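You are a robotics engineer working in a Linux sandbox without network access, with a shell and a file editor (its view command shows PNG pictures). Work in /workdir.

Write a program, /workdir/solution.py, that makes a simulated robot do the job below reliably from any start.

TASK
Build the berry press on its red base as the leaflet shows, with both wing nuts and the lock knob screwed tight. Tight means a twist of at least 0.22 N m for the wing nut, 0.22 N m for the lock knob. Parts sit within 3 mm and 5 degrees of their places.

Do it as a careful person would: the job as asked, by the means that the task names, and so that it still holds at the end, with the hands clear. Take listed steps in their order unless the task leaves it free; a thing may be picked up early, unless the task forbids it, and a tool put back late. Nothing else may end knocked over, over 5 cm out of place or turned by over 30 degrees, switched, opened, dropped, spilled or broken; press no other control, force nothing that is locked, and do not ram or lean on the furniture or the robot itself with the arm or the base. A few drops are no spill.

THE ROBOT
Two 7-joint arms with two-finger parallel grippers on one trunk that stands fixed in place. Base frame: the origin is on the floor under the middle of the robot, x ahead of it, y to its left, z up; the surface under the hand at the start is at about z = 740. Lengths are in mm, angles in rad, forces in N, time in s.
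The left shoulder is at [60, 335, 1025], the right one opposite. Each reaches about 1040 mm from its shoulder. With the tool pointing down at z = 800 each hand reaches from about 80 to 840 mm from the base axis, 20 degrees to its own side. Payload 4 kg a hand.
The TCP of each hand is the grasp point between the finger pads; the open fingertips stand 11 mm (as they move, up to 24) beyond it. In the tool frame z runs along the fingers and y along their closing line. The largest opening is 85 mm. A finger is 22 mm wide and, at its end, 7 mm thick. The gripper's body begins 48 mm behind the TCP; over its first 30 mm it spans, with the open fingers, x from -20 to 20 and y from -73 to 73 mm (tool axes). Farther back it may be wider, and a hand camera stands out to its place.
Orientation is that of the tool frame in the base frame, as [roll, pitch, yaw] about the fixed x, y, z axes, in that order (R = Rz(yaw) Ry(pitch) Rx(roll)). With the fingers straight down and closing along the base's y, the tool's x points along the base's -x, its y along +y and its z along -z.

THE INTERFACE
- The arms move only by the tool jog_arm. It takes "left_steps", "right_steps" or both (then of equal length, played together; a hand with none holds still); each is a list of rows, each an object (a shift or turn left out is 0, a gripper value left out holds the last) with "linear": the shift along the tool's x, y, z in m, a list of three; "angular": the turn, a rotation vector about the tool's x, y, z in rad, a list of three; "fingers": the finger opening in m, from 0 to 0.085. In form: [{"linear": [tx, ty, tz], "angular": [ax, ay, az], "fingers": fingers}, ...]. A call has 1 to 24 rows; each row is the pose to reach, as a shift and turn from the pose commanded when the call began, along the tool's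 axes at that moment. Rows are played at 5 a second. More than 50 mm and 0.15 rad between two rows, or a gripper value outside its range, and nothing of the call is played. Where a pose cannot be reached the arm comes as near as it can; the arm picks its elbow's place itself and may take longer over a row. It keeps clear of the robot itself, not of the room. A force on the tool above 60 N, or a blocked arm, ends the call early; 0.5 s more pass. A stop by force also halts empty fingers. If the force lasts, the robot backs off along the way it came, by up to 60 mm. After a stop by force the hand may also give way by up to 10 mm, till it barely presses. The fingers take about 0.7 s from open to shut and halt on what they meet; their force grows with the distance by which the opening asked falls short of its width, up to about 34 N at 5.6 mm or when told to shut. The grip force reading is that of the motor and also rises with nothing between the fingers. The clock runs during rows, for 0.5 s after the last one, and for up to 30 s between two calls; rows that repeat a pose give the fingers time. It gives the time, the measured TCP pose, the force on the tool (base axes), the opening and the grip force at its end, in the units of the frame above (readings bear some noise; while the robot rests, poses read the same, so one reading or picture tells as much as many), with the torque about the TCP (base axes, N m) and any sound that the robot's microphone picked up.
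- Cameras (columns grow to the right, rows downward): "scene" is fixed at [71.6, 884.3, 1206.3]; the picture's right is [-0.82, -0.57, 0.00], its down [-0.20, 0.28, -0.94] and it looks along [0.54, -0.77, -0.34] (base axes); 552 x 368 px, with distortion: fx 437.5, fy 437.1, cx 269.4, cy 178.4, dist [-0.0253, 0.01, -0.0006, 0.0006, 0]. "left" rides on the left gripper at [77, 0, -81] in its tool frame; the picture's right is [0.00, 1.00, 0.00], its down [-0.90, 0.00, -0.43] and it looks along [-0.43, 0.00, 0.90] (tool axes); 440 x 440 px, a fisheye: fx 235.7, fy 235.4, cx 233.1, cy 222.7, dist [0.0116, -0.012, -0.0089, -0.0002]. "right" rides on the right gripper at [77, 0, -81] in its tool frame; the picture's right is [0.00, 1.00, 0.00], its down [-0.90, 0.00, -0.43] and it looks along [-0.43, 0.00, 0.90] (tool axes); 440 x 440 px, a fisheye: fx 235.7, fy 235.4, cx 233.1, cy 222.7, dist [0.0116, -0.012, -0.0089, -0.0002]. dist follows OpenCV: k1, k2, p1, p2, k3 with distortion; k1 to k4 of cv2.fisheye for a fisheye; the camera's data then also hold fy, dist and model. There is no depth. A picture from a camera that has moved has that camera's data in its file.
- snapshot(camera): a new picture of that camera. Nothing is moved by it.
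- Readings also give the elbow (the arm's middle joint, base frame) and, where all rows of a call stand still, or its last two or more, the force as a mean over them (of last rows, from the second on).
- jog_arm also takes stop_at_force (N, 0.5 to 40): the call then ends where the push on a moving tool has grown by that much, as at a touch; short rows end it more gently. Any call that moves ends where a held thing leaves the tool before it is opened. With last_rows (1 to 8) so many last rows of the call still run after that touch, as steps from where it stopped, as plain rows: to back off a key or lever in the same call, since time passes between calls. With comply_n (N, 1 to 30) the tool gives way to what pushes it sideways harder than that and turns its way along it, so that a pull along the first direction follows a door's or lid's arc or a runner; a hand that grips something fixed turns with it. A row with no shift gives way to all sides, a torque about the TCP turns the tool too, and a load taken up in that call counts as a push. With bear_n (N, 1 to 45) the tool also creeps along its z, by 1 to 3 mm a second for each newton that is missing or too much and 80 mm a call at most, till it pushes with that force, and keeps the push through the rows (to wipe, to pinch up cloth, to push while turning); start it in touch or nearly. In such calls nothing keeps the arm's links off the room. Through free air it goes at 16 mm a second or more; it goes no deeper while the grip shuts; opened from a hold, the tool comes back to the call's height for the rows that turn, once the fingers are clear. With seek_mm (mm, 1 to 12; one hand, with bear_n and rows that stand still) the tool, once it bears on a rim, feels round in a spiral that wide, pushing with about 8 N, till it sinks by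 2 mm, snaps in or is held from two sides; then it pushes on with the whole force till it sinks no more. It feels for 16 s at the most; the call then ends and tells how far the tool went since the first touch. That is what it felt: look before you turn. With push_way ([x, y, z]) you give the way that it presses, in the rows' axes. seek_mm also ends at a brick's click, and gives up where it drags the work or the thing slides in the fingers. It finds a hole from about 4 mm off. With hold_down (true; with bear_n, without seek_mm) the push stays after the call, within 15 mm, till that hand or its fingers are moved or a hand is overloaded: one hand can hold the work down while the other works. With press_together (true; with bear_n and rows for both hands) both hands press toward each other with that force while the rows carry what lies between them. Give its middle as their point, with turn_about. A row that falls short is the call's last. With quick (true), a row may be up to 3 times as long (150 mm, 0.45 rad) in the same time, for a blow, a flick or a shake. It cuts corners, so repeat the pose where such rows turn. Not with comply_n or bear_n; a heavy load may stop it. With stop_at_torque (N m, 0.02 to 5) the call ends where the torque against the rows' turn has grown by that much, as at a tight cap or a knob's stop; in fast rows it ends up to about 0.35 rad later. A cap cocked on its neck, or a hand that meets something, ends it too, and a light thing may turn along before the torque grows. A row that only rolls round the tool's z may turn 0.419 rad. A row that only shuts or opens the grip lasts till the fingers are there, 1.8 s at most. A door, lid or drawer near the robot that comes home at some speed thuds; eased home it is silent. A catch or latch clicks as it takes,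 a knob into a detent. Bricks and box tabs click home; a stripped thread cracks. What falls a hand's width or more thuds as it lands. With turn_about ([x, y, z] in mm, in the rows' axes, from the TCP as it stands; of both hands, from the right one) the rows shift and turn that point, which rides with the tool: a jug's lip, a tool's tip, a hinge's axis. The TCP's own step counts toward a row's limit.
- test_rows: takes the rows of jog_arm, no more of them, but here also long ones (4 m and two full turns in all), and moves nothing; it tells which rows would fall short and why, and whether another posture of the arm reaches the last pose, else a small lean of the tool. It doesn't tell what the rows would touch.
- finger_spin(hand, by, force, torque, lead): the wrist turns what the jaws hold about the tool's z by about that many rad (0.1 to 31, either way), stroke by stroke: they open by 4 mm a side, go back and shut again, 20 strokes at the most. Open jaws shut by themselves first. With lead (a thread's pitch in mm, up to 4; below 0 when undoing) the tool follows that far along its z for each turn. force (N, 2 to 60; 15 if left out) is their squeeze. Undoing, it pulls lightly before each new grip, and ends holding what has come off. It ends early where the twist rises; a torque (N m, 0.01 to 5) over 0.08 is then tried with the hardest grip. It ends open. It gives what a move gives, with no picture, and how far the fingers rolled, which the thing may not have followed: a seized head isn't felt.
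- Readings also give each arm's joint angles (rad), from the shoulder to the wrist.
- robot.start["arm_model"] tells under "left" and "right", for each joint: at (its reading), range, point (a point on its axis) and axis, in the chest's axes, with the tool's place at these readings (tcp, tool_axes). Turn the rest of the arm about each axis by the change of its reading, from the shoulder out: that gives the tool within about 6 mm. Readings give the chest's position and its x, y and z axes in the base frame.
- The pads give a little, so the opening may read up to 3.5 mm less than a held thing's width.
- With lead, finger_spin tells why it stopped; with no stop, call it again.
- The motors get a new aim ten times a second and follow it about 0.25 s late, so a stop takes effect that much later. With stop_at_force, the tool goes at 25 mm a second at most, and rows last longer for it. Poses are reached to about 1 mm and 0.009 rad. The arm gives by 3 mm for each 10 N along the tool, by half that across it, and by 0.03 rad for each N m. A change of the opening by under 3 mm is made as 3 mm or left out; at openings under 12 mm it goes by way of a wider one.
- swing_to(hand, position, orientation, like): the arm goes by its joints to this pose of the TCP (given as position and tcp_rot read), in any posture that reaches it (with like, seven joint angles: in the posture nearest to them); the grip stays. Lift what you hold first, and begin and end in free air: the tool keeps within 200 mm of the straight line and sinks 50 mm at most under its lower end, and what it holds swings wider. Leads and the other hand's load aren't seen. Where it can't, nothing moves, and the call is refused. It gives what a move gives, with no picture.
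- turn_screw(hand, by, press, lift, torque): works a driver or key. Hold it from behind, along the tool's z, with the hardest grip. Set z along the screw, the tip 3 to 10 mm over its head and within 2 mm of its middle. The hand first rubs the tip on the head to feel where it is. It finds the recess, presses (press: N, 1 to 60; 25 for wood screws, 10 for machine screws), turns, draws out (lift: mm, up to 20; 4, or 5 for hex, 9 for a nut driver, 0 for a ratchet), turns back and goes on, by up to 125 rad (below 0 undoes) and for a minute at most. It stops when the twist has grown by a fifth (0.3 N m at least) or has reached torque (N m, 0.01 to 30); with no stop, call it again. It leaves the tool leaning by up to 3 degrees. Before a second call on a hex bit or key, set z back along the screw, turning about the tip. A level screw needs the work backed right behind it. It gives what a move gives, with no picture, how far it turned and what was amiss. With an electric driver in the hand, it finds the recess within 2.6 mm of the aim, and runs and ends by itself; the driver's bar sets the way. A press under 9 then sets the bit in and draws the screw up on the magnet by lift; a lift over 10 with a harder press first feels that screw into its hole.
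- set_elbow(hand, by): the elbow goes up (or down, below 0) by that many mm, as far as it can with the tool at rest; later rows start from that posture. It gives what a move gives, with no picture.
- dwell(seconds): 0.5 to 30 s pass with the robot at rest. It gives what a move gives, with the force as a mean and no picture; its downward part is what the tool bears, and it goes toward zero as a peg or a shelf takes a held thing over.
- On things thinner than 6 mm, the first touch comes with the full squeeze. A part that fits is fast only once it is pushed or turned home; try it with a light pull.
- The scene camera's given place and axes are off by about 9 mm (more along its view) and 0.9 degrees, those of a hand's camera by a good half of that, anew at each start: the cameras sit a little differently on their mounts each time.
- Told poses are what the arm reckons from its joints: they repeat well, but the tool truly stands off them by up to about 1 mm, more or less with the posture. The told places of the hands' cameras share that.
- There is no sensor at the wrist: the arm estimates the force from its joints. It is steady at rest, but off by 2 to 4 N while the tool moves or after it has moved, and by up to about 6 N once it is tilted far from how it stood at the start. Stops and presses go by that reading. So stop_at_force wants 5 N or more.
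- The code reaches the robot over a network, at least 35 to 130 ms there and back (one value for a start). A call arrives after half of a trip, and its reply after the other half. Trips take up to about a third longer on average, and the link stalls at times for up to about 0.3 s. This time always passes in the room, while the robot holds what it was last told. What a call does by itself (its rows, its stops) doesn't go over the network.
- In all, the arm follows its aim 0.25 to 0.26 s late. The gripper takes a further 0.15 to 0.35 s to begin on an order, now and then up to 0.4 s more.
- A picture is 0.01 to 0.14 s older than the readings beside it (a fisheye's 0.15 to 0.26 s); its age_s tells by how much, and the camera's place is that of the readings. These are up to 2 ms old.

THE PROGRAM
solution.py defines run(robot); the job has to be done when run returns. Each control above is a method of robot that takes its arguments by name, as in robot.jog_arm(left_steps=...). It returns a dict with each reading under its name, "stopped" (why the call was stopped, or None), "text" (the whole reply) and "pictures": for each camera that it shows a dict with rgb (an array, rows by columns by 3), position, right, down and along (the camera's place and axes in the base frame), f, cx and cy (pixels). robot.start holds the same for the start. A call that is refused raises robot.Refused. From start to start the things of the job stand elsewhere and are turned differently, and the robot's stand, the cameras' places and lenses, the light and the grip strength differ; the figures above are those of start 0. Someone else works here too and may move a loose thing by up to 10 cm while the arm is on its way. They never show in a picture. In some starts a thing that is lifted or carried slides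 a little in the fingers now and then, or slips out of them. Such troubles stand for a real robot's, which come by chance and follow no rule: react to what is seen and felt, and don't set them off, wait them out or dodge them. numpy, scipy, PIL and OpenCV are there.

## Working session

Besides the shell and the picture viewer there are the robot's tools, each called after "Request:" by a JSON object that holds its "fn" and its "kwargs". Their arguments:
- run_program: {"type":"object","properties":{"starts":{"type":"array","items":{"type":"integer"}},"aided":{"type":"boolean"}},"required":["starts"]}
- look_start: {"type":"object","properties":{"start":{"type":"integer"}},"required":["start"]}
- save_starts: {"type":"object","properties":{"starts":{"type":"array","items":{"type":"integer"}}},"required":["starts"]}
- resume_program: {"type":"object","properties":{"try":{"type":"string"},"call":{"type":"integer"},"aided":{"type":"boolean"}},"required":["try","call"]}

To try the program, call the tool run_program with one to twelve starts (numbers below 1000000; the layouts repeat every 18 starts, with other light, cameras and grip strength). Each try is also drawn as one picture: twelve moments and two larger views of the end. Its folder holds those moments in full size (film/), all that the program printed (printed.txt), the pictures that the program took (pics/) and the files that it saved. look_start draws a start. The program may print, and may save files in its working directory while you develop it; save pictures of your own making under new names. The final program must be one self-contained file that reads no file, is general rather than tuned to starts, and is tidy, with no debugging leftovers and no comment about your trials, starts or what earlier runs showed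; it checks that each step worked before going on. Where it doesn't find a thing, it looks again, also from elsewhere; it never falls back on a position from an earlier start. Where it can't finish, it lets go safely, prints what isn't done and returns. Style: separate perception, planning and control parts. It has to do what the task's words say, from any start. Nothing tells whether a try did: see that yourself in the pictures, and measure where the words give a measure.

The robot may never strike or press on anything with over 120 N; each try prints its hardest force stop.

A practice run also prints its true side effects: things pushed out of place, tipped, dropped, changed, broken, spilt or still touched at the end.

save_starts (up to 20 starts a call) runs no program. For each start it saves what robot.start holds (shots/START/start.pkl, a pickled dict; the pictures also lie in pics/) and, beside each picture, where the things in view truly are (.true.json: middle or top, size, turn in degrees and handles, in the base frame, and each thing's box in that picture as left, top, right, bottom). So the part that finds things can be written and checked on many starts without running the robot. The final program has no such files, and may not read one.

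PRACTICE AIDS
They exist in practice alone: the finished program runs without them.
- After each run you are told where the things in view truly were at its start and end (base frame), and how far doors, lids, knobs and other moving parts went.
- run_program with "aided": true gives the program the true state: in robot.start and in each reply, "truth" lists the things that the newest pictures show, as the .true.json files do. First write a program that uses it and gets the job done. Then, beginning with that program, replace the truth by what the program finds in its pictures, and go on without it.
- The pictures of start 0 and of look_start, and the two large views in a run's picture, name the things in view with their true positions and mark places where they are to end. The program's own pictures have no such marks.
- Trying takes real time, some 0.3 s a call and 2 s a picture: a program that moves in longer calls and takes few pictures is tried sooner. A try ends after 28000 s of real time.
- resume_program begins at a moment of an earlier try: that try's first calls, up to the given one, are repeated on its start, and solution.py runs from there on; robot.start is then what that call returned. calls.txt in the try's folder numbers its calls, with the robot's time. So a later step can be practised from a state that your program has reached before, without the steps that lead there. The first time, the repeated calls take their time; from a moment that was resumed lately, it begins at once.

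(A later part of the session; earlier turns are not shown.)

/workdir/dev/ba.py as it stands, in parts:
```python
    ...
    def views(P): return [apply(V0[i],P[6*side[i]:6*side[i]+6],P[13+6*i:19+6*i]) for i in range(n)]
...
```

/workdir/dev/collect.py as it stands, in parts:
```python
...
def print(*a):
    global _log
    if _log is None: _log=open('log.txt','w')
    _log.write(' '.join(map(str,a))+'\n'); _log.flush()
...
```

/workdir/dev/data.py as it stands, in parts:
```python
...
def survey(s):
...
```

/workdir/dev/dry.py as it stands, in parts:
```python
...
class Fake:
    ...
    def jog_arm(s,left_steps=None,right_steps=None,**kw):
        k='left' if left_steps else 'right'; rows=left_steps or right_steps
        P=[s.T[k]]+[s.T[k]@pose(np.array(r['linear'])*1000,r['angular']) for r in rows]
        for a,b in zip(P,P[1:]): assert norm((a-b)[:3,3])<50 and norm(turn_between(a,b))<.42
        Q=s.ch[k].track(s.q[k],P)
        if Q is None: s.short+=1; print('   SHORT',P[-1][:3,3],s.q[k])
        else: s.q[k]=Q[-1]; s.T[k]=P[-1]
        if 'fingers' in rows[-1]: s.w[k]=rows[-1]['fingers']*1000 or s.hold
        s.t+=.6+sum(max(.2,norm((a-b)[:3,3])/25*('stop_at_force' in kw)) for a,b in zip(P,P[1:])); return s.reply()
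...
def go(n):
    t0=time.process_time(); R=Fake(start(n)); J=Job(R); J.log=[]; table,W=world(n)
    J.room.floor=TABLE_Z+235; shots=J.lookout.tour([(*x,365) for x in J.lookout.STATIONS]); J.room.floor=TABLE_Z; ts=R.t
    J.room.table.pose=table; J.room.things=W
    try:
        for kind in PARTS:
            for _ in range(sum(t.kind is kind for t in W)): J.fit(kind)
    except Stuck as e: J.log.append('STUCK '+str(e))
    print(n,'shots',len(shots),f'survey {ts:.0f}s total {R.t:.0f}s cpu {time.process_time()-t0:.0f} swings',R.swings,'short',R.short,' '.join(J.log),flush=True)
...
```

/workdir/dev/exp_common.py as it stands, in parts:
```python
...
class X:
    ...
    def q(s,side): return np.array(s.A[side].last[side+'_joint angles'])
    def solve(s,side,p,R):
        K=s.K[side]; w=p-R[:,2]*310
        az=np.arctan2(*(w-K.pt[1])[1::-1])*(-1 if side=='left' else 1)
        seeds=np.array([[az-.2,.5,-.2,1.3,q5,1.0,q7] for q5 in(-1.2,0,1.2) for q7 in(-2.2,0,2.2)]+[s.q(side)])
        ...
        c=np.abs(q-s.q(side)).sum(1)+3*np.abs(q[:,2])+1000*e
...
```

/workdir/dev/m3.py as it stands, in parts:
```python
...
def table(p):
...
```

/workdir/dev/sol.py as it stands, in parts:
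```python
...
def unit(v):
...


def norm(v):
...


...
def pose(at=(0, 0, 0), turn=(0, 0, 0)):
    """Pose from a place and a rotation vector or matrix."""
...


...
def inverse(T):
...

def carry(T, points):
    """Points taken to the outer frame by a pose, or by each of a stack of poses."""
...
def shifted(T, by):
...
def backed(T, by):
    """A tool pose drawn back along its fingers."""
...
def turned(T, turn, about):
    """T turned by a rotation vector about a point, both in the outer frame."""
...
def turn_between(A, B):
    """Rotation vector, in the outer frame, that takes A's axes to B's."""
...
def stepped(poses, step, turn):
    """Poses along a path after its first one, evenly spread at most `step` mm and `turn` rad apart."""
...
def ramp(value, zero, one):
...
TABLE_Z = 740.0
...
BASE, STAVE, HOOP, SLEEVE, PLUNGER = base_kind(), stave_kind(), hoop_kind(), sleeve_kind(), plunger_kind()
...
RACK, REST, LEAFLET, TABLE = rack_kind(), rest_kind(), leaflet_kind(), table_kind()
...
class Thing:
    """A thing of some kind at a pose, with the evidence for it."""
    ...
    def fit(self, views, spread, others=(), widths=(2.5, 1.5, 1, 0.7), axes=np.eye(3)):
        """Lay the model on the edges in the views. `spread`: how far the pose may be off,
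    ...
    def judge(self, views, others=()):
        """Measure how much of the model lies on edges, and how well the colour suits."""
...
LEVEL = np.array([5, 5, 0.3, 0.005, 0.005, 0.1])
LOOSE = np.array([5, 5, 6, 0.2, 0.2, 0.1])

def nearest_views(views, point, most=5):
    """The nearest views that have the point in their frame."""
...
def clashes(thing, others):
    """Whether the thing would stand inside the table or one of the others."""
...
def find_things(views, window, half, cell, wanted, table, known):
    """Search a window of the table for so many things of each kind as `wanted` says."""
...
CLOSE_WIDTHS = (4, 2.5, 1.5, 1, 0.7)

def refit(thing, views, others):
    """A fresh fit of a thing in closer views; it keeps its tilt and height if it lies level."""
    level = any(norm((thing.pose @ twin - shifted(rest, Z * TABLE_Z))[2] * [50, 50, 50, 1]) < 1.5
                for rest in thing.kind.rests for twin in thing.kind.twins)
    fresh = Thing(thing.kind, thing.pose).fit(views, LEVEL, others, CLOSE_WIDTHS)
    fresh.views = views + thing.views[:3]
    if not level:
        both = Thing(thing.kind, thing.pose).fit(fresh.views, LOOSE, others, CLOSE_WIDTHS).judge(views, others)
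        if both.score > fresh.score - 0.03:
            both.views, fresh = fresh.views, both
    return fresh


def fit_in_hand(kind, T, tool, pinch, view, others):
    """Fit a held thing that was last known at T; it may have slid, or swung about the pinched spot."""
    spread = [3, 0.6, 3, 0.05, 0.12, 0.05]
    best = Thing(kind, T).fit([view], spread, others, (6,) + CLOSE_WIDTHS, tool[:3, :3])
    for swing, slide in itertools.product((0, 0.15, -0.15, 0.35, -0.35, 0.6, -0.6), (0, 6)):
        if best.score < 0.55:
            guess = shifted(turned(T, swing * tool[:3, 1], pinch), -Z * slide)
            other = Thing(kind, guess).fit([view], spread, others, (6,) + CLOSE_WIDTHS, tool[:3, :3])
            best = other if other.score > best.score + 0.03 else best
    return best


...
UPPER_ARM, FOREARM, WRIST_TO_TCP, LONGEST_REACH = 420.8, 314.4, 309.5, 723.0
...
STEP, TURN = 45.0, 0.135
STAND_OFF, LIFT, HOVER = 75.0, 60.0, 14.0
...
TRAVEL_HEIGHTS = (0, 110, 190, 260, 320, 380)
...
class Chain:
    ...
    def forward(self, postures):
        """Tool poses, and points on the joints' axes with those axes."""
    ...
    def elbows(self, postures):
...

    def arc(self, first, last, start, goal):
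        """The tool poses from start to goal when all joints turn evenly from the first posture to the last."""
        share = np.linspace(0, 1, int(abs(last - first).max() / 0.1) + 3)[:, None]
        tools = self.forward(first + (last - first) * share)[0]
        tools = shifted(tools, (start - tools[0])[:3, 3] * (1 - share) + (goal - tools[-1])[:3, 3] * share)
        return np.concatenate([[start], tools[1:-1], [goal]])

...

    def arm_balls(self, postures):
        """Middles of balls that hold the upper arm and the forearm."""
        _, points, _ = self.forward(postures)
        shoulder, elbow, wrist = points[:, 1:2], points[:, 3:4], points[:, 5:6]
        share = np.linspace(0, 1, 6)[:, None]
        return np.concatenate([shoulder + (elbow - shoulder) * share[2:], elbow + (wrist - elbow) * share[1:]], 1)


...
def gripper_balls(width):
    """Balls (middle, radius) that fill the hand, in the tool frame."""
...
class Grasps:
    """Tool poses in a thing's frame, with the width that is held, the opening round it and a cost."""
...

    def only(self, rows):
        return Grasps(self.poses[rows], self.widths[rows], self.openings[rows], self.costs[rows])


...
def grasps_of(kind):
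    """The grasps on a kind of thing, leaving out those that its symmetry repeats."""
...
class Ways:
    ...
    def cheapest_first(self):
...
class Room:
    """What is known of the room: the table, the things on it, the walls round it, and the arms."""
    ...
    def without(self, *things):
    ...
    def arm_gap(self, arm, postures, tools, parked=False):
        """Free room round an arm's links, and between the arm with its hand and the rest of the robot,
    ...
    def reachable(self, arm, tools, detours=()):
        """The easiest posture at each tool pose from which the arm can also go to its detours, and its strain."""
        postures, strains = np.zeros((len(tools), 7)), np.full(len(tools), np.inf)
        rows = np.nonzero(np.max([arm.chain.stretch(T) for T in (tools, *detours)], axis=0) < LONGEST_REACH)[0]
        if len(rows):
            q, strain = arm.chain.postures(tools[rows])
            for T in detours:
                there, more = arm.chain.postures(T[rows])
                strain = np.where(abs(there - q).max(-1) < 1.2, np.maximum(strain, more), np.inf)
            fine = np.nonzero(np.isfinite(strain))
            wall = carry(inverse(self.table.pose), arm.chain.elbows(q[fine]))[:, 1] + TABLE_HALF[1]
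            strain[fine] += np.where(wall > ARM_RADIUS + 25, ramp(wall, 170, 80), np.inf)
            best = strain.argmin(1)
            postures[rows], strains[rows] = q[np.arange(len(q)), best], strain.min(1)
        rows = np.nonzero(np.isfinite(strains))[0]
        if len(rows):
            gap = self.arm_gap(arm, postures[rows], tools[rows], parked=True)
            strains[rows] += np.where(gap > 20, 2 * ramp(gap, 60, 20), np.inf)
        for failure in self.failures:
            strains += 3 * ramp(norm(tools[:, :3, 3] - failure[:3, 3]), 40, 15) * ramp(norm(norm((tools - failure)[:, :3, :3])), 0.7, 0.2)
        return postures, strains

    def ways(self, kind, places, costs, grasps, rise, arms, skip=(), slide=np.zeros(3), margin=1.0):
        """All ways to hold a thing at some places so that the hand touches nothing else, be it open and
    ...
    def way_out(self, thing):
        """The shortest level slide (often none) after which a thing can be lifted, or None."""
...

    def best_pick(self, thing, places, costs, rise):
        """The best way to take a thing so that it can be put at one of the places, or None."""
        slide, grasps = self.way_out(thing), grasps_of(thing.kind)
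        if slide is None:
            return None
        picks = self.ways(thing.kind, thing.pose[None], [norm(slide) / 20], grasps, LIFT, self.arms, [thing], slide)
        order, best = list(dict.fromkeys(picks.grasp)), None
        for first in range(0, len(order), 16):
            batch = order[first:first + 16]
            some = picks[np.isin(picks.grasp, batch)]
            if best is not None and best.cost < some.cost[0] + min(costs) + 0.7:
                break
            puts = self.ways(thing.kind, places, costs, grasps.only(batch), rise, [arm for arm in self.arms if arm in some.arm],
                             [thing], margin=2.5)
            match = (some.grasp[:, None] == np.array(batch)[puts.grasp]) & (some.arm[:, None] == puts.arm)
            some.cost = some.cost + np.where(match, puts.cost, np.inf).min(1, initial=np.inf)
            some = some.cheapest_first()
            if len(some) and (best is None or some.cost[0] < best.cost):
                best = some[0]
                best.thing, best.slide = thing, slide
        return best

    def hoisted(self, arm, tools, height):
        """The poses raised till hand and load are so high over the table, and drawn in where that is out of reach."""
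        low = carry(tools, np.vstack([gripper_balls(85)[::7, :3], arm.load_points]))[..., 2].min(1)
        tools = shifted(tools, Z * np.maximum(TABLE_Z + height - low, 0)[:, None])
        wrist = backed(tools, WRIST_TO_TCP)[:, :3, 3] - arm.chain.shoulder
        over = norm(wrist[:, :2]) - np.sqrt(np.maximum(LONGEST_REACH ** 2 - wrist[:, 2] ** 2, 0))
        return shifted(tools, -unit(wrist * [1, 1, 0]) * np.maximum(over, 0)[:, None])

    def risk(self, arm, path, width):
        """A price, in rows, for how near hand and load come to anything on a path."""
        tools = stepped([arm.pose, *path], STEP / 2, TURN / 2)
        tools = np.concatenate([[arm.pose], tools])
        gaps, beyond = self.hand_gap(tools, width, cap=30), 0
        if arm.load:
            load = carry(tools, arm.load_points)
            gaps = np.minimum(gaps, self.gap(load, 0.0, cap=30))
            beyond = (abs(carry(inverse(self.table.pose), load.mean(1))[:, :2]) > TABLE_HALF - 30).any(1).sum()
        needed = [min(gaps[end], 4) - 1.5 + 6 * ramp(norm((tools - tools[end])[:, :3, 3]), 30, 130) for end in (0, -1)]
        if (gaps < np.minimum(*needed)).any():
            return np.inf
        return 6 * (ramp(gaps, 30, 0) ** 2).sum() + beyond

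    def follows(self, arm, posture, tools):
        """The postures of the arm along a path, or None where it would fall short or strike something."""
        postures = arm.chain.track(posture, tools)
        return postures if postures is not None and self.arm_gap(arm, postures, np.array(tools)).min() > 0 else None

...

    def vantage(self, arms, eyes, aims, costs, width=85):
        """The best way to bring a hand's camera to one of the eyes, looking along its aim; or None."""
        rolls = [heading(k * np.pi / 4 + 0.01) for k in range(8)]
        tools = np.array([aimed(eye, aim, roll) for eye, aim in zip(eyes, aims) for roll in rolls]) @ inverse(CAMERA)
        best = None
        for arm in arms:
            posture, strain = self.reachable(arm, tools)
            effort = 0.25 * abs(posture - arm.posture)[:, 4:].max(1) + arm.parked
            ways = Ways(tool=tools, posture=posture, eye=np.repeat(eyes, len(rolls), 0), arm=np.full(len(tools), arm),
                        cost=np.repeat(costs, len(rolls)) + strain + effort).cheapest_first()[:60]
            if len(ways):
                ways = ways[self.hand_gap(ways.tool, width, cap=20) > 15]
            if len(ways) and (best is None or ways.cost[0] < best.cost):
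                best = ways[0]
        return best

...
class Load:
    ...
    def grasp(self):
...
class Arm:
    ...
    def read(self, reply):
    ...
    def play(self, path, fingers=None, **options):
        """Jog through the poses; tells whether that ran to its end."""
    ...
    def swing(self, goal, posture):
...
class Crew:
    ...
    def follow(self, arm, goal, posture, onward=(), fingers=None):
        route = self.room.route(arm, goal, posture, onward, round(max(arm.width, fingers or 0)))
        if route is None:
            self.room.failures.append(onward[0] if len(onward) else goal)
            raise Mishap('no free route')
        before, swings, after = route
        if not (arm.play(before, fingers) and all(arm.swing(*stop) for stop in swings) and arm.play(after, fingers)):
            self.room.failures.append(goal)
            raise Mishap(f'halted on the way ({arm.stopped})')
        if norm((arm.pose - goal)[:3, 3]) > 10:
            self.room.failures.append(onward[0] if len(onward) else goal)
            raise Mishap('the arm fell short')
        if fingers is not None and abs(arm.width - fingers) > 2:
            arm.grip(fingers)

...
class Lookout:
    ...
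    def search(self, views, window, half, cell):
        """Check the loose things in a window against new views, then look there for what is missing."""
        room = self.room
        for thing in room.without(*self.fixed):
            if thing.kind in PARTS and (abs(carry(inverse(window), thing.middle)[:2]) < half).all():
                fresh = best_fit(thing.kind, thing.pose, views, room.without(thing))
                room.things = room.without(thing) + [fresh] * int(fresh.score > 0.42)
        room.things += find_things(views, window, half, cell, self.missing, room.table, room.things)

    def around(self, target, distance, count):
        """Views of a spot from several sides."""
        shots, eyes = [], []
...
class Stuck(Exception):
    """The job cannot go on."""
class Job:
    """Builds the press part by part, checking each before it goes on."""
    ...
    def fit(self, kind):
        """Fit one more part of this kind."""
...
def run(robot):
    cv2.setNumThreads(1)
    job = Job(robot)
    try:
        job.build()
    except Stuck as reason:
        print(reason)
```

```bash
cd /workdir && python3 - <<'E'
p='/workdir/src/d_planning.py'; s=open(p).read()
# chain: exact postures and arcs through vias
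a=s.index("    def arc(self"); b=s.index("    def arm_balls(")
s=s[:a]+'''    def nearer(self, posture, tool, share=1.0):
        """The posture after one least step toward a tool pose, and how far off it was before."""
        T, points, axes = (part[0] for part in self.forward(posture[None]))
        error = np.r_[(tool - T)[:3, 3] / 1000, turn_between(T, tool)]
        J = np.hstack([np.cross(axes, T[:3, 3] - points) / 1000, axes]).T
        return posture + share * J.T @ np.linalg.solve(J @ J.T + 1e-5 * np.eye(6), error), norm(error)

    def arc(self, vias, start, goal):
        """Postures and tool poses from start to goal when all joints turn evenly from via to via."""
        spent = np.r_[0, np.cumsum(abs(np.diff(vias, axis=0)).max(1) + 1e-6)]
        share = np.linspace(0, 1, int(spent[-1] / 0.06) + 3)
        postures = np.column_stack([np.interp(share * spent[-1], spent, joint) for joint in np.transpose(vias)])
        tools = self.forward(postures)[0]
        tools = shifted(tools, np.outer(1 - share, (start - tools[0])[:3, 3]) + np.outer(share, (goal - tools[-1])[:3, 3]))
        return postures, np.concatenate([[start], tools[1:-1], [goal]])

    def track(self, posture, tools):
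        """The postures that the arm takes as it follows tool poses, or None where it would fall short."""
        path = [posture]
        for tool in self.forward(posture[None])[0] @ inverse(tools[0]) @ tools[1:]:
            for share in (0.5, 1, 1):
                posture, error = self.nearer(posture, tool, share)
            if error > 0.01 or (posture < self.low + 0.04).any() or (posture > self.high - 0.04).any() \\
                    or posture[3] < 0.25 or abs(posture - path[-1]).max() > 0.6:
                return None
            path.append(posture)
        return np.array(path)

'''+s[b:]
s=s.replace('''        rows = np.nonzero(np.isfinite(strains))[0]
        if len(rows):
            gap = self.arm_gap(arm, postures[rows], tools[rows], parked=True)
            strains[rows] += np.where(gap > 20, 2 * ramp(gap, 60, 20), np.inf)
''','''            choice[rows] = best
        for T in (tools, *detours[:1]):
            rows = np.nonzero(np.isfinite(strains))[0]
            if len(rows):
                there = arm.chain.postures(T[rows])[0][np.arange(len(rows)), choice[rows]]
                gap = self.arm_gap(arm, there, T[rows], parked=True)
                strains[rows] += np.where(gap > 20, ramp(gap, 60, 20), np.inf)
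''')
s=s.replace("postures, strains = np.zeros((len(tools), 7)), np.full(len(tools), np.inf)","postures, strains, choice = np.zeros((len(tools), 7)), np.full(len(tools), np.inf), np.zeros(len(tools), int)")
a=s.index("    def hoisted(self"); b=s.index("    def risk(")
s=s[:a]+'''    def lack(self, arm, tools, height):
        """How far hand and load are short of a height over the table."""
        low = carry(tools, np.vstack([gripper_balls(85)[::7, :3], arm.load_points]))[..., 2].min(1)
        return np.maximum(TABLE_Z + height - low, 0)

    def hoisted(self, arm, tools, height):
        """The poses raised to a height, and drawn in where that is out of reach."""
        tools = shifted(tools, Z * self.lack(arm, tools, height)[:, None])
        wrist = backed(tools, WRIST_TO_TCP)[:, :3, 3] - arm.chain.shoulder
        over = norm(wrist[:, :2]) - np.sqrt(np.maximum(LONGEST_REACH ** 2 - wrist[:, 2] ** 2, 0))
        return shifted(tools, -unit(wrist * [1, 1, 0]) * np.maximum(over, 0)[:, None])

    def vias(self, arm, posture, height, fold):
        """Postures from the arm's own to another, between them raised to a height by shoulder and elbow."""
        vias = np.linspace(arm.posture, posture, 4)
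        for _ in range(2):
            tools = arm.chain.forward(vias)[0]
            angle = self.lack(arm, tools, height) / norm((tools[:, :3, 3] - arm.chain.shoulder)[:, :2])
            vias = vias + np.outer(angle, [0, -1 - fold, 0, fold, 0, 0, 0])
        return np.vstack([arm.posture, np.clip(vias, arm.chain.low + 0.1, arm.chain.high - 0.1), posture])

'''+s[b:]
a=s.index("    def follows(self"); b=s.index("    def vantage(")
s=s[:a]+'''    def arm_is_free(self, arm, postures, tools):
        gaps = self.arm_gap(arm, postures, tools)
        return gaps.min() > min(gaps[0] - 8, 0)

    def follows(self, arm, posture, tools):
        """The postures of the arm along a path, or None where it would fall short or strike something."""
        postures = arm.chain.track(posture, np.array(tools))
        return postures if postures is not None and self.arm_is_free(arm, postures, np.array(tools)) else None

    def route(self, arm, goal, posture, onward, width):
        """A free way to the goal from which the arm can follow the onward poses; None if there is none.
        It is a path to jog or, where that ends in a poor posture, stops (pose, posture) to swing through."""
        chain, onward = arm.chain, stepped([goal, *onward], STEP, TURN) if len(onward) else []
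        options, strains = (part[0] for part in chain.postures(goal[None]))
        posture = options[(norm(options - posture) + np.where(np.isfinite(strains), 0, 1)).argmin()]
        for _ in range(4):
            posture = chain.nearer(posture, goal, 0.7)[0]
        arc = chain.arc([arm.posture, posture], arm.pose, goal)[1]
        lines = [[arm.pose, *self.hoisted(arm, arc, height), goal] for height in TRAVEL_HEIGHTS]
        path, drift = self.best_jog(arm, lines + [[arm.pose, goal]] * int(norm(turn_between(arm.pose, goal)) < 1), posture, onward, width)
        if drift < 170:
            return path, []
        swings = [self.vias(arm, posture, height, fold) for height in TRAVEL_HEIGHTS for fold in (0, 0.7)]
        arcs = [chain.arc(vias, arm.pose, goal) for vias in swings]
        other, drift = self.best_jog(arm, [tools for _, tools in arcs], posture, onward, width)
        if drift < 170:
            return other, []
        if self.follows(arm, posture, [goal, *onward]) is not None:
            prices = [len(tools) + self.risk(arm, tools, width) if self.arm_is_free(arm, postures, tools) else np.inf
                      for postures, tools in arcs]
            if np.isfinite(min(prices)):
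                vias = swings[np.argmin(prices)]
                vias = vias[1:-1][(norm(np.diff(vias, axis=0)) > 0.05)[:-1]]
                return [], [*zip(chain.forward(vias)[0], vias), (goal, posture)]
        return next(((path, []) for path in (path, other) if path is not None), None)

    def best_jog(self, arm, lines, posture, onward, width):
        """The cheapest of the lines that the arm can follow, and how far its elbow ends from where the posture has it."""
        paths = [stepped(line, STEP, TURN) for line in lines]
        prices = [len(path) + self.risk(arm, path, width) for path in paths]
        for k in np.argsort(prices)[:min(np.isfinite(prices).sum(), 3)]:
            postures = self.follows(arm, arm.posture, [arm.pose, *paths[k], *onward])
            if postures is not None:
                there, wanted = arm.chain.elbows(np.array([postures[len(paths[k])], posture]))
                return paths[k], norm(there - wanted) * (len(paths[k]) > 5)
        return None, np.inf

'''+s[b:]
# best_pick with shallower grasps
a=s.index("    def best_pick("); b=s.index("    def lack(")
s=s[:a]+'''    def best_pick(self, thing, places, costs, rise):
        """The best way to take a thing so that it can be put at one of the places, or None."""
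        kind, slide, best = thing.kind, self.way_out(thing), None
        for shallower in (0, 2, 4) if slide is not None else ():
            if best and best.cost < min(costs) + 3 + shallower:
                break
            grasps = grasps_of(kind).drawn_back(shallower)
            picks = self.ways(kind, thing.pose[None], [norm(slide) / 20], grasps, LIFT, self.arms, [thing], slide)
            order = list(dict.fromkeys(picks.grasp))
            for batch in (order[first:first + 16] for first in range(0, len(order), 16)):
                some = picks[np.isin(picks.grasp, batch)]
                if best and best.cost < some.cost[0] + min(costs) + 1:
                    break
                arms = [arm for arm in self.arms if arm in some.arm]
                puts = self.ways(kind, places, costs, grasps.only(batch), rise, arms, [thing], margin=2.5)
                match = (some.grasp[:, None] == np.array(batch)[puts.grasp]) & (some.arm[:, None] == puts.arm)
                some.cost = some.cost + np.where(match, puts.cost, np.inf).min(1, initial=np.inf)
                some = some.cheapest_first()
                if some and (not best or some.cost[0] < best.cost):
                    best = some[0]
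                    best.thing, best.slide = thing, slide
        return best

'''+s[b:]
s=s.replace('''    def only(self, rows):''','''    def drawn_back(self, by):
        return Grasps(backed(self.poses, by), self.widths, self.openings, self.costs + 0.6 * by)

    def only(self, rows):''')
open(p,'w').write(s)

p='/workdir/src/e_control.py'; s=open(p).read()
s=s.replace('''        before, swings, after = route
        if not (arm.play(before, fingers) and all(arm.swing(*stop) for stop in swings) and arm.play(after, fingers)):''','''        path, stops = route
        if not (arm.play(path, fingers) and all(arm.swing(*stop) for stop in stops)):''')
s=s.replace('''        room.things += find_things(views, window, half, cell, self.missing, room.table, room.things)
''','''        room.things += find_things(views, window, half, cell, self.missing, room.table, room.things)
        for thing in room.without(*self.fixed):
            settle(thing, room.without(thing))
''')
open(p,'w').write(s)

p='/workdir/src/c_perception.py'; s=open(p).read()
a=s.index("def refit("); b=s.index("def fit_in_hand(")
s=s[:a]+'''def laid_level(thing):
    """The pose nearest to the thing's own in which it rests on the bare table, and how far off that is (mm)."""
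    kind, best = thing.kind, (thing.pose, np.inf)
    for rest, twin in itertools.product(kind.rests, kind.twins):
        up = thing.pose[:3, :3] @ (rest @ twin)[2, :3]
        T = turned(thing.pose, unit(np.cross(up, Z)) * np.arccos(np.clip(up[2], -1, 1)), thing.middle)
        T = shifted(T, Z * (TABLE_Z - carry(T, kind.corners)[:, 2].min()))
        best = min(best, (T, norm(carry(T, kind.corners) - carry(thing.pose, kind.corners)).max()), key=lambda pair: pair[1])
    return best


def settle(thing, others):
    """Lay a thing level, unless it shows clearly that it leans on something."""
    T, off = laid_level(thing)
    if off < 2.5 or not thing.kind.leans:
        thing.pose = T if thing.kind is not LEAFLET else thing.pose
    elif off < 12 and thing.views:
        level = Thing(thing.kind, T).fit(thing.views, FLAT, others)
        propped = any(other.gap(carry(thing.pose, thing.kind.skin), 0, 3).min() < 3 for other in others)
        if level.score > thing.judge(thing.views, others).score - (0.01 if propped else 0.08) and not clashes(level, others):
            thing.pose = laid_level(level)[0]


def refit(thing, views, others):
    """A fresh fit of a thing in closer views; it keeps its tilt and height if it lies level."""
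    fresh = Thing(thing.kind, thing.pose).fit(views, FLAT, others, CLOSE_WIDTHS)
    fresh.views = views + thing.views[:3]
    if laid_level(thing)[1] > 0.5:
        both = Thing(thing.kind, thing.pose).fit(fresh.views, LOOSE, others, CLOSE_WIDTHS).judge(views, others)
        if both.score > fresh.score - 0.03:
            both.views, fresh = fresh.views, both
    return fresh


'''+s[b:]
s=s.replace("LOOSE = np.array(","FLAT = np.array([5, 5, 0.002, 1e-5, 1e-5, 0.1])\nLOOSE = np.array(")
open(p,'w').write(s)
p='/workdir/dev/dry.py'; s=open(p).read()
s=s.replace("    J.room.table.pose=table; J.room.things=W\n","""    J.room.table.pose=table; J.room.things=W; V=survey(n)[1]
    for t in W: t.views=nearest_views(V,t.middle); settle(t,J.room.without(t))
""").replace("cv2.setNumThreads(1)","cv2.setNumThreads(1); import warnings; warnings.simplefilter('ignore')").replace("s.ch[k].track(s.q[k],P)","s.ch[k].track(s.q[k],np.array(P))")
open(p,'w').write(s)
E
python3 dev/build.py; cd dev; cat > t10.py <<'E'
from data import *
from sol import *
g=grasps_of(STAVE); t=np.degrees(np.arccos(-g.poses[:,2,2].clip(-1,1))).round()
for a in np.unique(t):
    for up in (1,-1):
        m=(t==a)&(g.widths==36)&(g.openings==50)&((g.poses[:,2,0]*up>1e-6)|((a==0)&(up==1))); print(a,up,g.costs[m])
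E
python3 t10.py; ./all.sh dry.py 2>&1 | uniq -c | sed 's/stave://g; s/w36\///g' | cut -c1-620
```

```text
0.0 1 [0.96 0.96 0.06 0.06 0.   0.  ]
0.0 -1 []
10.0 1 [1.5  0.51 0.39]
10.0 -1 [1.05 0.08 0.  ]
20.0 1 [2.3  1.27 1.14 2.93 1.8  1.58 1.58 1.58 1.58]
20.0 -1 [1.05 0.06 0.   1.35 0.23 0.   0.   0.   0.  ]
30.0 1 [2.79 2.   1.94 2.79 2.18 2.11 2.11 2.11]
30.0 -1 [0.79 0.   0.   0.79 0.18 0.11 0.11 0.11]
38.0 1 [2.96 2.32 2.27 2.27 2.27]
38.0 -1 [0.96 0.32 0.27 0.27 0.27]
40.0 1 []
40.0 -1 []
45.0 1 [3.35 2.52 2.52 2.52 2.52]
45.0 -1 [1.46 0.63 0.63 0.63 0.63]
50.0 1 []
50.0 -1 []
52.0 1 [2.46 1.63 1.58 1.58 1.58]
52.0 -1 [1.15 0.32 0.27 0.27 0.27]
60.0 1 [1.55 0.79 0.79 0.79 0.79]
60.0 -1 [0.87 0.11 0.11 0.11 0.11]
70.0 1 [1.58 0.23 0.   0.   0.   0.  ]
70.0 -1 [1.58 0.23 0.   0.   0.   0.  ]
80.0 1 [1.82 0.5  0.   0.   0.   0.   0.  ]
80.0 -1 [2.32 0.75 0.25 0.   0.   0.   0.  ]
90.0 1 [1.63 1.   0.75 0.5  0.25 0.   0.  ]
90.0 -1 [1.63 0.75 0.5  0.5  0.   0.   0.  ]
      1 0 shots 10 survey 36s total 673s cpu 26 swings 18 short 0 l20/c0.9>20 l34/c2.1>60 l30/c2.5>60 r20/c2.8>70 l38/c3.6>52 l52/c4.6>38T l10/w12/c0.7>10 l10/c7.2/slide20>80T l10/w12/c1.2>10 STUCK a stave could not be fitted
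      1 1 shots 9 survey 33s total 627s cpu 41 swings 19 short 0 l21/c2.7>70 l20/c2.7>70 r30/c2.7>60 l38/c3.8>52 l60/c3.6>30 l20/c3.5>70T l20/c0.4>20 l20/c3.6>70T l10/w12/c0.7>10 l20/c3.3>70T r10/w12/c1.5>10 hoop:l0/w19/c1.0>0 leeve:r12/w5/c2.3>12 unger:r24/w31/c0.8>24 ssbar:r25/w10/c0.9>24 g nut:r15/w44/c3.5>75 g nut:r15/w44/c3.5>75 andle:r12/w23/c0.7>12  knob:l12/w30/c1.3>12
      1 no free route
      1 2 shots 10 survey 36s total 650s cpu 28 swings 14 short 0 r30/c2.4 l20/c2.6>70 l20/c2.8>70 l52/c2.6>38 r20/c2.8>70 r38/c3.2>52 l30/c4.0>60 l20/c3.4>70T r10/w12/c1.5>10 STUCK a stave could not be fitted
      1 3 shots 10 survey 34s total 522s cpu 42 swings 22 short 0 l30/c2.5>60 l20/c2.2>70 l20/c2.5>70 l30/c3.5>60 r20/c5.2/slide40>70 STUCK a stave could not be fitted
      1 5 shots 10 survey 35s total 651s cpu 30 swings 19 short 0 l21/c2.5>60 l38/c2.1>52 l30/c2.8>60 r30/c3.3>60 l38/c4.9>52 l10/c5.5>80T l0/w12/c0.9>0 r10/c5.4>80T r30/c3.6>30 r20/c3.6>70T l10/w12/c1.2>10 hoop:l0/w19/c0.4>0 leeve:r0/w5/c2.2>0 unger:r0/w31/c0.1>0 ssbar:r12/w10/c0.3>12 g nut:r15/w44/c3.5>75 g nut:r15/w44/c3.5>75 andle:r12/w23/c0.3>12  knob:l12/w30/c1.1>12
      1 6 shots 10 survey 33s total 631s cpu 26 swings 19 short 0 l20/c1.3>20 l3/c2.3>70 l44/c1.8>38 l30/c3.2>60 r60/c3.6>30 r43/c5.1>38T r10/w12/c1.1>10 l30/c4.0>60T l20/w12/c1.6>20 l21/c5.1>70T l30/w12/c1.7>30 hoop:l12/w19/c0.8>12 leeve:r12/w5/c2.3>12 unger:r12/w31/c0.4>12 ssbar:r3/w10/c1.0>12 g nut:r15/w44/c4.2>75 g nut:r0/w44/c4.7>90 andle:r12/w23/c0.5>12  knob:r24/w30/c0.8>24
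      1 7 shots 10 survey 43s total 852s cpu 31 swings 13 short 0 r38/c3.0>52 r60/c2.3>30 l20/c2.8>70 l60/c2.7>20 l38/c3.1>52 l30/w12/c4.9>60 l18/c5.0>80T l10/w12/c0.4>10 l20/c3.9>70T l20/w12/c1.3>20 hoop:l0/w19/c0.4>0 leeve:r12/w5/c2.6>12 unger:r12/w31/c0.8>12 ssbar:r24/w10/c0.9>24 g nut:r15/w44/c3.4>75 g nut:r15/w44/c3.5>75 STUCK a handle could not be fitted
      1 8 shots 9 survey 34s total 656s cpu 22 swings 15 short 0 l20/c0.9>20 l10/c0.5>10 l20/c2.6>70 l10/c2.9>80 l38/c2.9>52 l30/c3.4>60T l10/w12/c1.1>10 l38/c3.4>52T l30/w12/c1.6>30 STUCK a stave could not be fitted
      1 9 shots 10 survey 36s total 522s cpu 32 swings 9 short 0 l20/c1.0>20 l20/c2.2>70 l38/c2.4>52 l30/c2.7>60 l38/c2.9>52 l38/c4.0>52 l22/c4.7>70T l20/w12/c0.6>20 hoop:l0/w19/c0.4>0 leeve:l24/w5/c3.6>24 unger:r24/w31/c1.5>24 ssbar:l12/w10/c1.8>12 g nut:l15/w44/c4.1>75 g nut:r15/w44/c4.1>75 andle:l12/w23/c1.2>12  knob:l12/w30/c0.8>12
      1 10 shots 9 survey 33s total 570s cpu 26 swings 5 short 0 r40/w12/c1.5>40 r10/c2.7>80 r30/c2.5>60 r52/c3.1>38 r38/c3.5>52 r33/c4.9>60T r0/w12/c0.3>0 r10/c4.0>80T r0/w12/c0.3>0 STUCK a stave could not be fitted
      1 11 shots 10 survey 33s total 682s cpu 41 swings 14 short 0 l27/c1.7>38 l30/c2.3>60 l20/c2.5>70 l20/c3.0>70 l26/c4.7>70T r10/w12/c1.4>10 l30/c4.1>60T r20/w12/c1.2>20 l20/c4.4>70T r20/c2.0>20 l20/c4.0>70T r30/w12/c2.8>30 hoop:r0/w19/c0.4>0 leeve:r12/w5/c1.8>12 unger:r12/w31/c0.4>12 ssbar:r12/w10/c0.8>12 g nut:r15/w44/c3.5>75 g nut:l30/w44/c3.7>60 andle:r36/w23/c3.6>36  knob:l24/w30/c1.8>24
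      1 no free route
      1 12 shots 10 survey 36s total 575s cpu 29 swings 4 short 0 l25/c2.6>60 l38/c2.0>52 l20/c2.6>70 l10/c4.9>90T l10/w12/c0.9 l10/w12/c0.9>10 l38/c2.9>52 l41/c4.9>52 STUCK a stave could not be fitted
     10 no free route
      1 14 shots 10 survey 34s total 487s cpu 23 swings 14 short 0 r52/c2.0>38 r30/c2.1>60 l20/c2.9>70 l38/c3.0>52 l30/c3.0>60 r20/c4.0>70 l0/c6.8>90T r10/w12/c1.0>10 r38/c7.6>52T r20/w12/c1.2>20 hoop:r0/w19/c0.4>0 leeve:r0/w5/c1.2>0 unger:r12/w31/c0.5>12 ssbar:l42/w10/c4.8 STUCK a crossbar could not be fitted
      1    SHORT [650.12  -5.55 897.4 ] [ 0.13  0.73 -0.37  1.83  0.57 -0.26  3.01]
      2    SHORT [650.16  -5.38 897.43] [ 0.13  0.73 -0.37  1.83  0.57 -0.26  3.01]
      1 the stave does not go in
     10 no free route
      1 15 shots 9 survey 32s total 372s cpu 19 swings 0 short 3 l20/w12/c1.3>20 l38/c2.2>52 l30/c2.6>60 r30/c2.9>60 l30/c4.6>60 l38/c4.6>52T r0/w12/c1.5>0 l10/c6.8/slide20>80T r10/w12/c1.6>10 hoop:r12/w19/c0.8 STUCK a hoop could not be fitted
      1 16 shots 9 survey 30s total 732s cpu 37 swings 4 short 0 l20/c2.2>70 l38/c2.4>52 l30/c2.8>60 l60/c2.5>30 l52/c3.7>38 l20/c3.8>70T l0/w12/c0.4>0 l30/c3.4>60T l10/c0.7>10 l20/c3.6>70T l0/w12/c0.3>0 hoop:l0/w19/c0.4>0 leeve:l0/w5/c1.2>0 unger:l36/w31/c2.5>36 ssbar:l9/w10/c1.2>36 STUCK a wing nut could not be fitted
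     10 no free route
      1 17 shots 10 survey 33s total 192s cpu 20 swings 0 short 0 r30/c1.8>60 l30/c2.8>60 l30/c2.6>60 r38/c3.5>52 r67/c4.8 l10/c4.9 STUCK a stave could not be fitted
```

```bash
cd /workdir/dev && cat > t11.py <<'E'
from dry import *
orr=Room.route
def route(s,arm,goal,posture,onward,width):
    r=orr(s,arm,goal,posture,onward,width)
    if r is None:
        print('NOROUTE',arm.side,arm.pose[:3,3],arm.pose[:3,2],goal[:3,3],goal[:3,2],arm.posture,posture,bool(arm.load))
        on=stepped([goal,*onward],STEP,TURN) if len(onward) else []
        Q=arm.chain.track(posture,np.array([goal,*on])); print('   onward alone',None if Q is None else s.arm_gap(arm,Q,np.array([goal,*on])).round(),end=' ')
        o=[]
        for h in TRAVEL_HEIGHTS:
            P,T=arm.chain.arc(s.vias(arm,posture,h,0),arm.pose,goal); r=s.risk(arm,T,width); o.append((round(float(r)) if np.isfinite(r) else 'inf',round(s.arm_gap(arm,P,T).min())))
        print(o)
        raise Stuck('route')
    return r
if os.environ.get('R'): Room.route=route
oc=Job.choose
def choose(s,kind):
    p=oc(s,kind)
    if p is None:
        for t in s.room.without(*s.fitted):
            if t.kind is kind:
                sl=s.room.way_out(t); w=s.room.ways(kind,t.pose[None],[0],grasps_of(kind),LIFT,s.arms,[t],sl) if sl is not None else []
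                print('NOPICK',kind.name,t.middle,t.pose[:3,2],t.pose[:3,0],'slide',sl,'ways',len(w),'near',[(o.kind.name,round(o.gap(carry(t.pose,kind.skin),0,20).min())) for o in s.room.without(t) if o.gap(carry(t.pose,kind.skin),0,20).min()<20])
        raise Stuck('pick')
    return p
Job.choose=choose
for n in map(int,sys.argv[1:]): print('--',n); go(n)
E
export OMP_NUM_THREADS=1; (python3 t11.py 0 2 3 7 8 10 2>&1 | cut -c1-230 | grep -v shots > /tmp/a &  python3 t11.py 12 16 2>&1 | cut -c1-230 | grep -v shots >/tmp/b;  R=1 python3 t11.py 2 12 14 15 17 2>&1 | grep -v shots | cut -c1-230 >>/tmp/b; wait); cat /tmp/a /tmp/b
```

```text
-- 0
NOPICK stave [822.99 217.15 746.  ] [-0.03  1.    0.  ] [ 0.  0. -1.] slide [0. 0. 0.] ways 0 near []
-- 2
no free route
NOPICK stave [831.43 390.16 746.  ] [-0.03  1.    0.  ] [ 0.  0. -1.] slide [0. 0. 0.] ways 0 near []
-- 3
NOPICK stave [752.97  46.   746.  ] [ 0.74  0.67 -0.  ] [-0.  0. -1.] slide [0. 0. 0.] ways 0 near [('base', 6)]
NOPICK stave [658.68 134.78 751.45] [0.98 0.18 0.04] [-0.    0.2  -0.98] slide [0. 0. 0.] ways 0 near [('rack', 1)]
NOPICK stave [739.47 -47.37 746.  ] [-0.99  0.16  0.  ] [-0.  0. -1.] slide [40.  0.  0.] ways 0 near [('base', 19)]
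-- 7
NOPICK handle [ 813.64 -185.42  749.25] [-0.  0.  1.] [ 0.16  0.99 -0.  ] slide [0. 0. 0.] ways 0 near []
-- 8
NOPICK stave [841.66 -82.92 746.  ] [-0.14  0.99 -0.  ] [ 0. -0. -1.] slide [0. 0. 0.] ways 0 near []
-- 10
NOPICK stave [ 906.8  -381.15  746.  ] [-0.43  0.9  -0.  ] [ 0.  0. -1.] slide [0. 0. 0.] ways 0 near []
-- 12
no free route
NOPICK stave [850.19 500.97 746.  ] [-0.13  0.99 -0.  ] [ 0.  0. -1.] slide [0. 0. 0.] ways 0 near []
NOPICK stave [712.4  211.81 746.  ] [0.51 0.86 0.  ] [ 0. -0. -1.] slide [67.18 67.18  0.  ] ways 0 near [('base', 14)]
-- 16
NOPICK wing nut [814.75 218.09 749.2 ] [ 0.89 -0.45  0.  ] [ 0.45  0.89 -0.  ] slide [0. 0. 0.] ways 0 near []
NOPICK wing nut [865.07 129.27 749.2 ] [0.55 0.84 0.  ] [-0.84  0.55 -0.  ] slide [0. 0. 0.] ways 0 near []
-- 2
NOROUTE right [ 749.05 -386.14 1001.9 ] [ 0.22 -0.29 -0.93] [416.43 277.16 832.32] [ 0.03  0.5  -0.87] [ 0.06  0.83  0.02  0.81  0.3   1.31 -0.86] [ 0.96  1.05 -0.    1.22 -0.59  0.5   1.02] False
   onward alone [60. 60. 60. 60. 60.] [('inf', 60), ('inf', 19), (5, -17), (0, -44), (0, -46), (0, -45)]
-- 12
NOROUTE left [414.42 666.21 831.53] [ 0.87 -0.5   0.  ] [503.28 633.18 933.61] [-0.09 -0.15 -0.98] [-1.28  1.32  0.19  1.54  1.79 -1.82 -0.24] [-0.62  0.79 -0.    1.31 -0.08  1.21 -0.39] False
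   onward alone [60. 60. 60. 60. 60.] [('inf', 43), ('inf', 31), ('inf', 19), ('inf', 17), ('inf', 17), ('inf', 17)]
-- 14
NOROUTE left [ 343.81 -273.62  831.37] [ 0.67  0.03 -0.74] [ 625.1   -89.94 1046.04] [ 0.74  0.01 -0.67] [ 1.55  1.03  0.22  1.15  0.65  1.   -1.86] [ 0.91  0.67 -0.    1.37  0.98  0.79  1.61] True
   onward alone [60. 60. 60. 60.] [('inf', -24), ('inf', -33), (14, -64), (16, -72), (20, -75), (23, -75)]
-- 15
   SHORT [650.12  -5.55 897.4 ] [ 0.13  0.73 -0.37  1.83  0.57 -0.26  3.01]
   SHORT [650.16  -5.38 897.43] [ 0.13  0.73 -0.37  1.83  0.57 -0.26  3.01]
   SHORT [650.16  -5.38 897.43] [ 0.13  0.73 -0.37  1.83  0.57 -0.26  3.01]
the stave does not go in
NOROUTE right [460.37 250.42 841.65] [-0.05  0.2  -0.98] [604.59  79.84 947.97] [ 0.2   0.05 -0.98] [ 0.86  1.05 -0.1   0.81 -0.09  1.15  0.96] [ 0.69  0.86 -0.    0.94  0.09  1.15 -0.46] True
   onward alone [60. 60. 60. 60.] [('inf', 60), ('inf', 60), ('inf', 22), (2, -19), (2, -22), (2, -22)]
-- 17
NOROUTE right [ 544.54 -146.55  950.82] [-0.03  0.79 -0.62] [514.59 345.4  799.43] [ 0.91  0.18 -0.39] [-0.16  0.68 -0.06  1.63 -0.94  1.22 -0.9 ] [ 1.21  1.49 -0.    0.65  1.49  0.91 -1.86] False
   onward alone None [('inf', 14), ('inf', -3), ('inf', -57), (1, -104), (1, -105), (1, -106)]
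```

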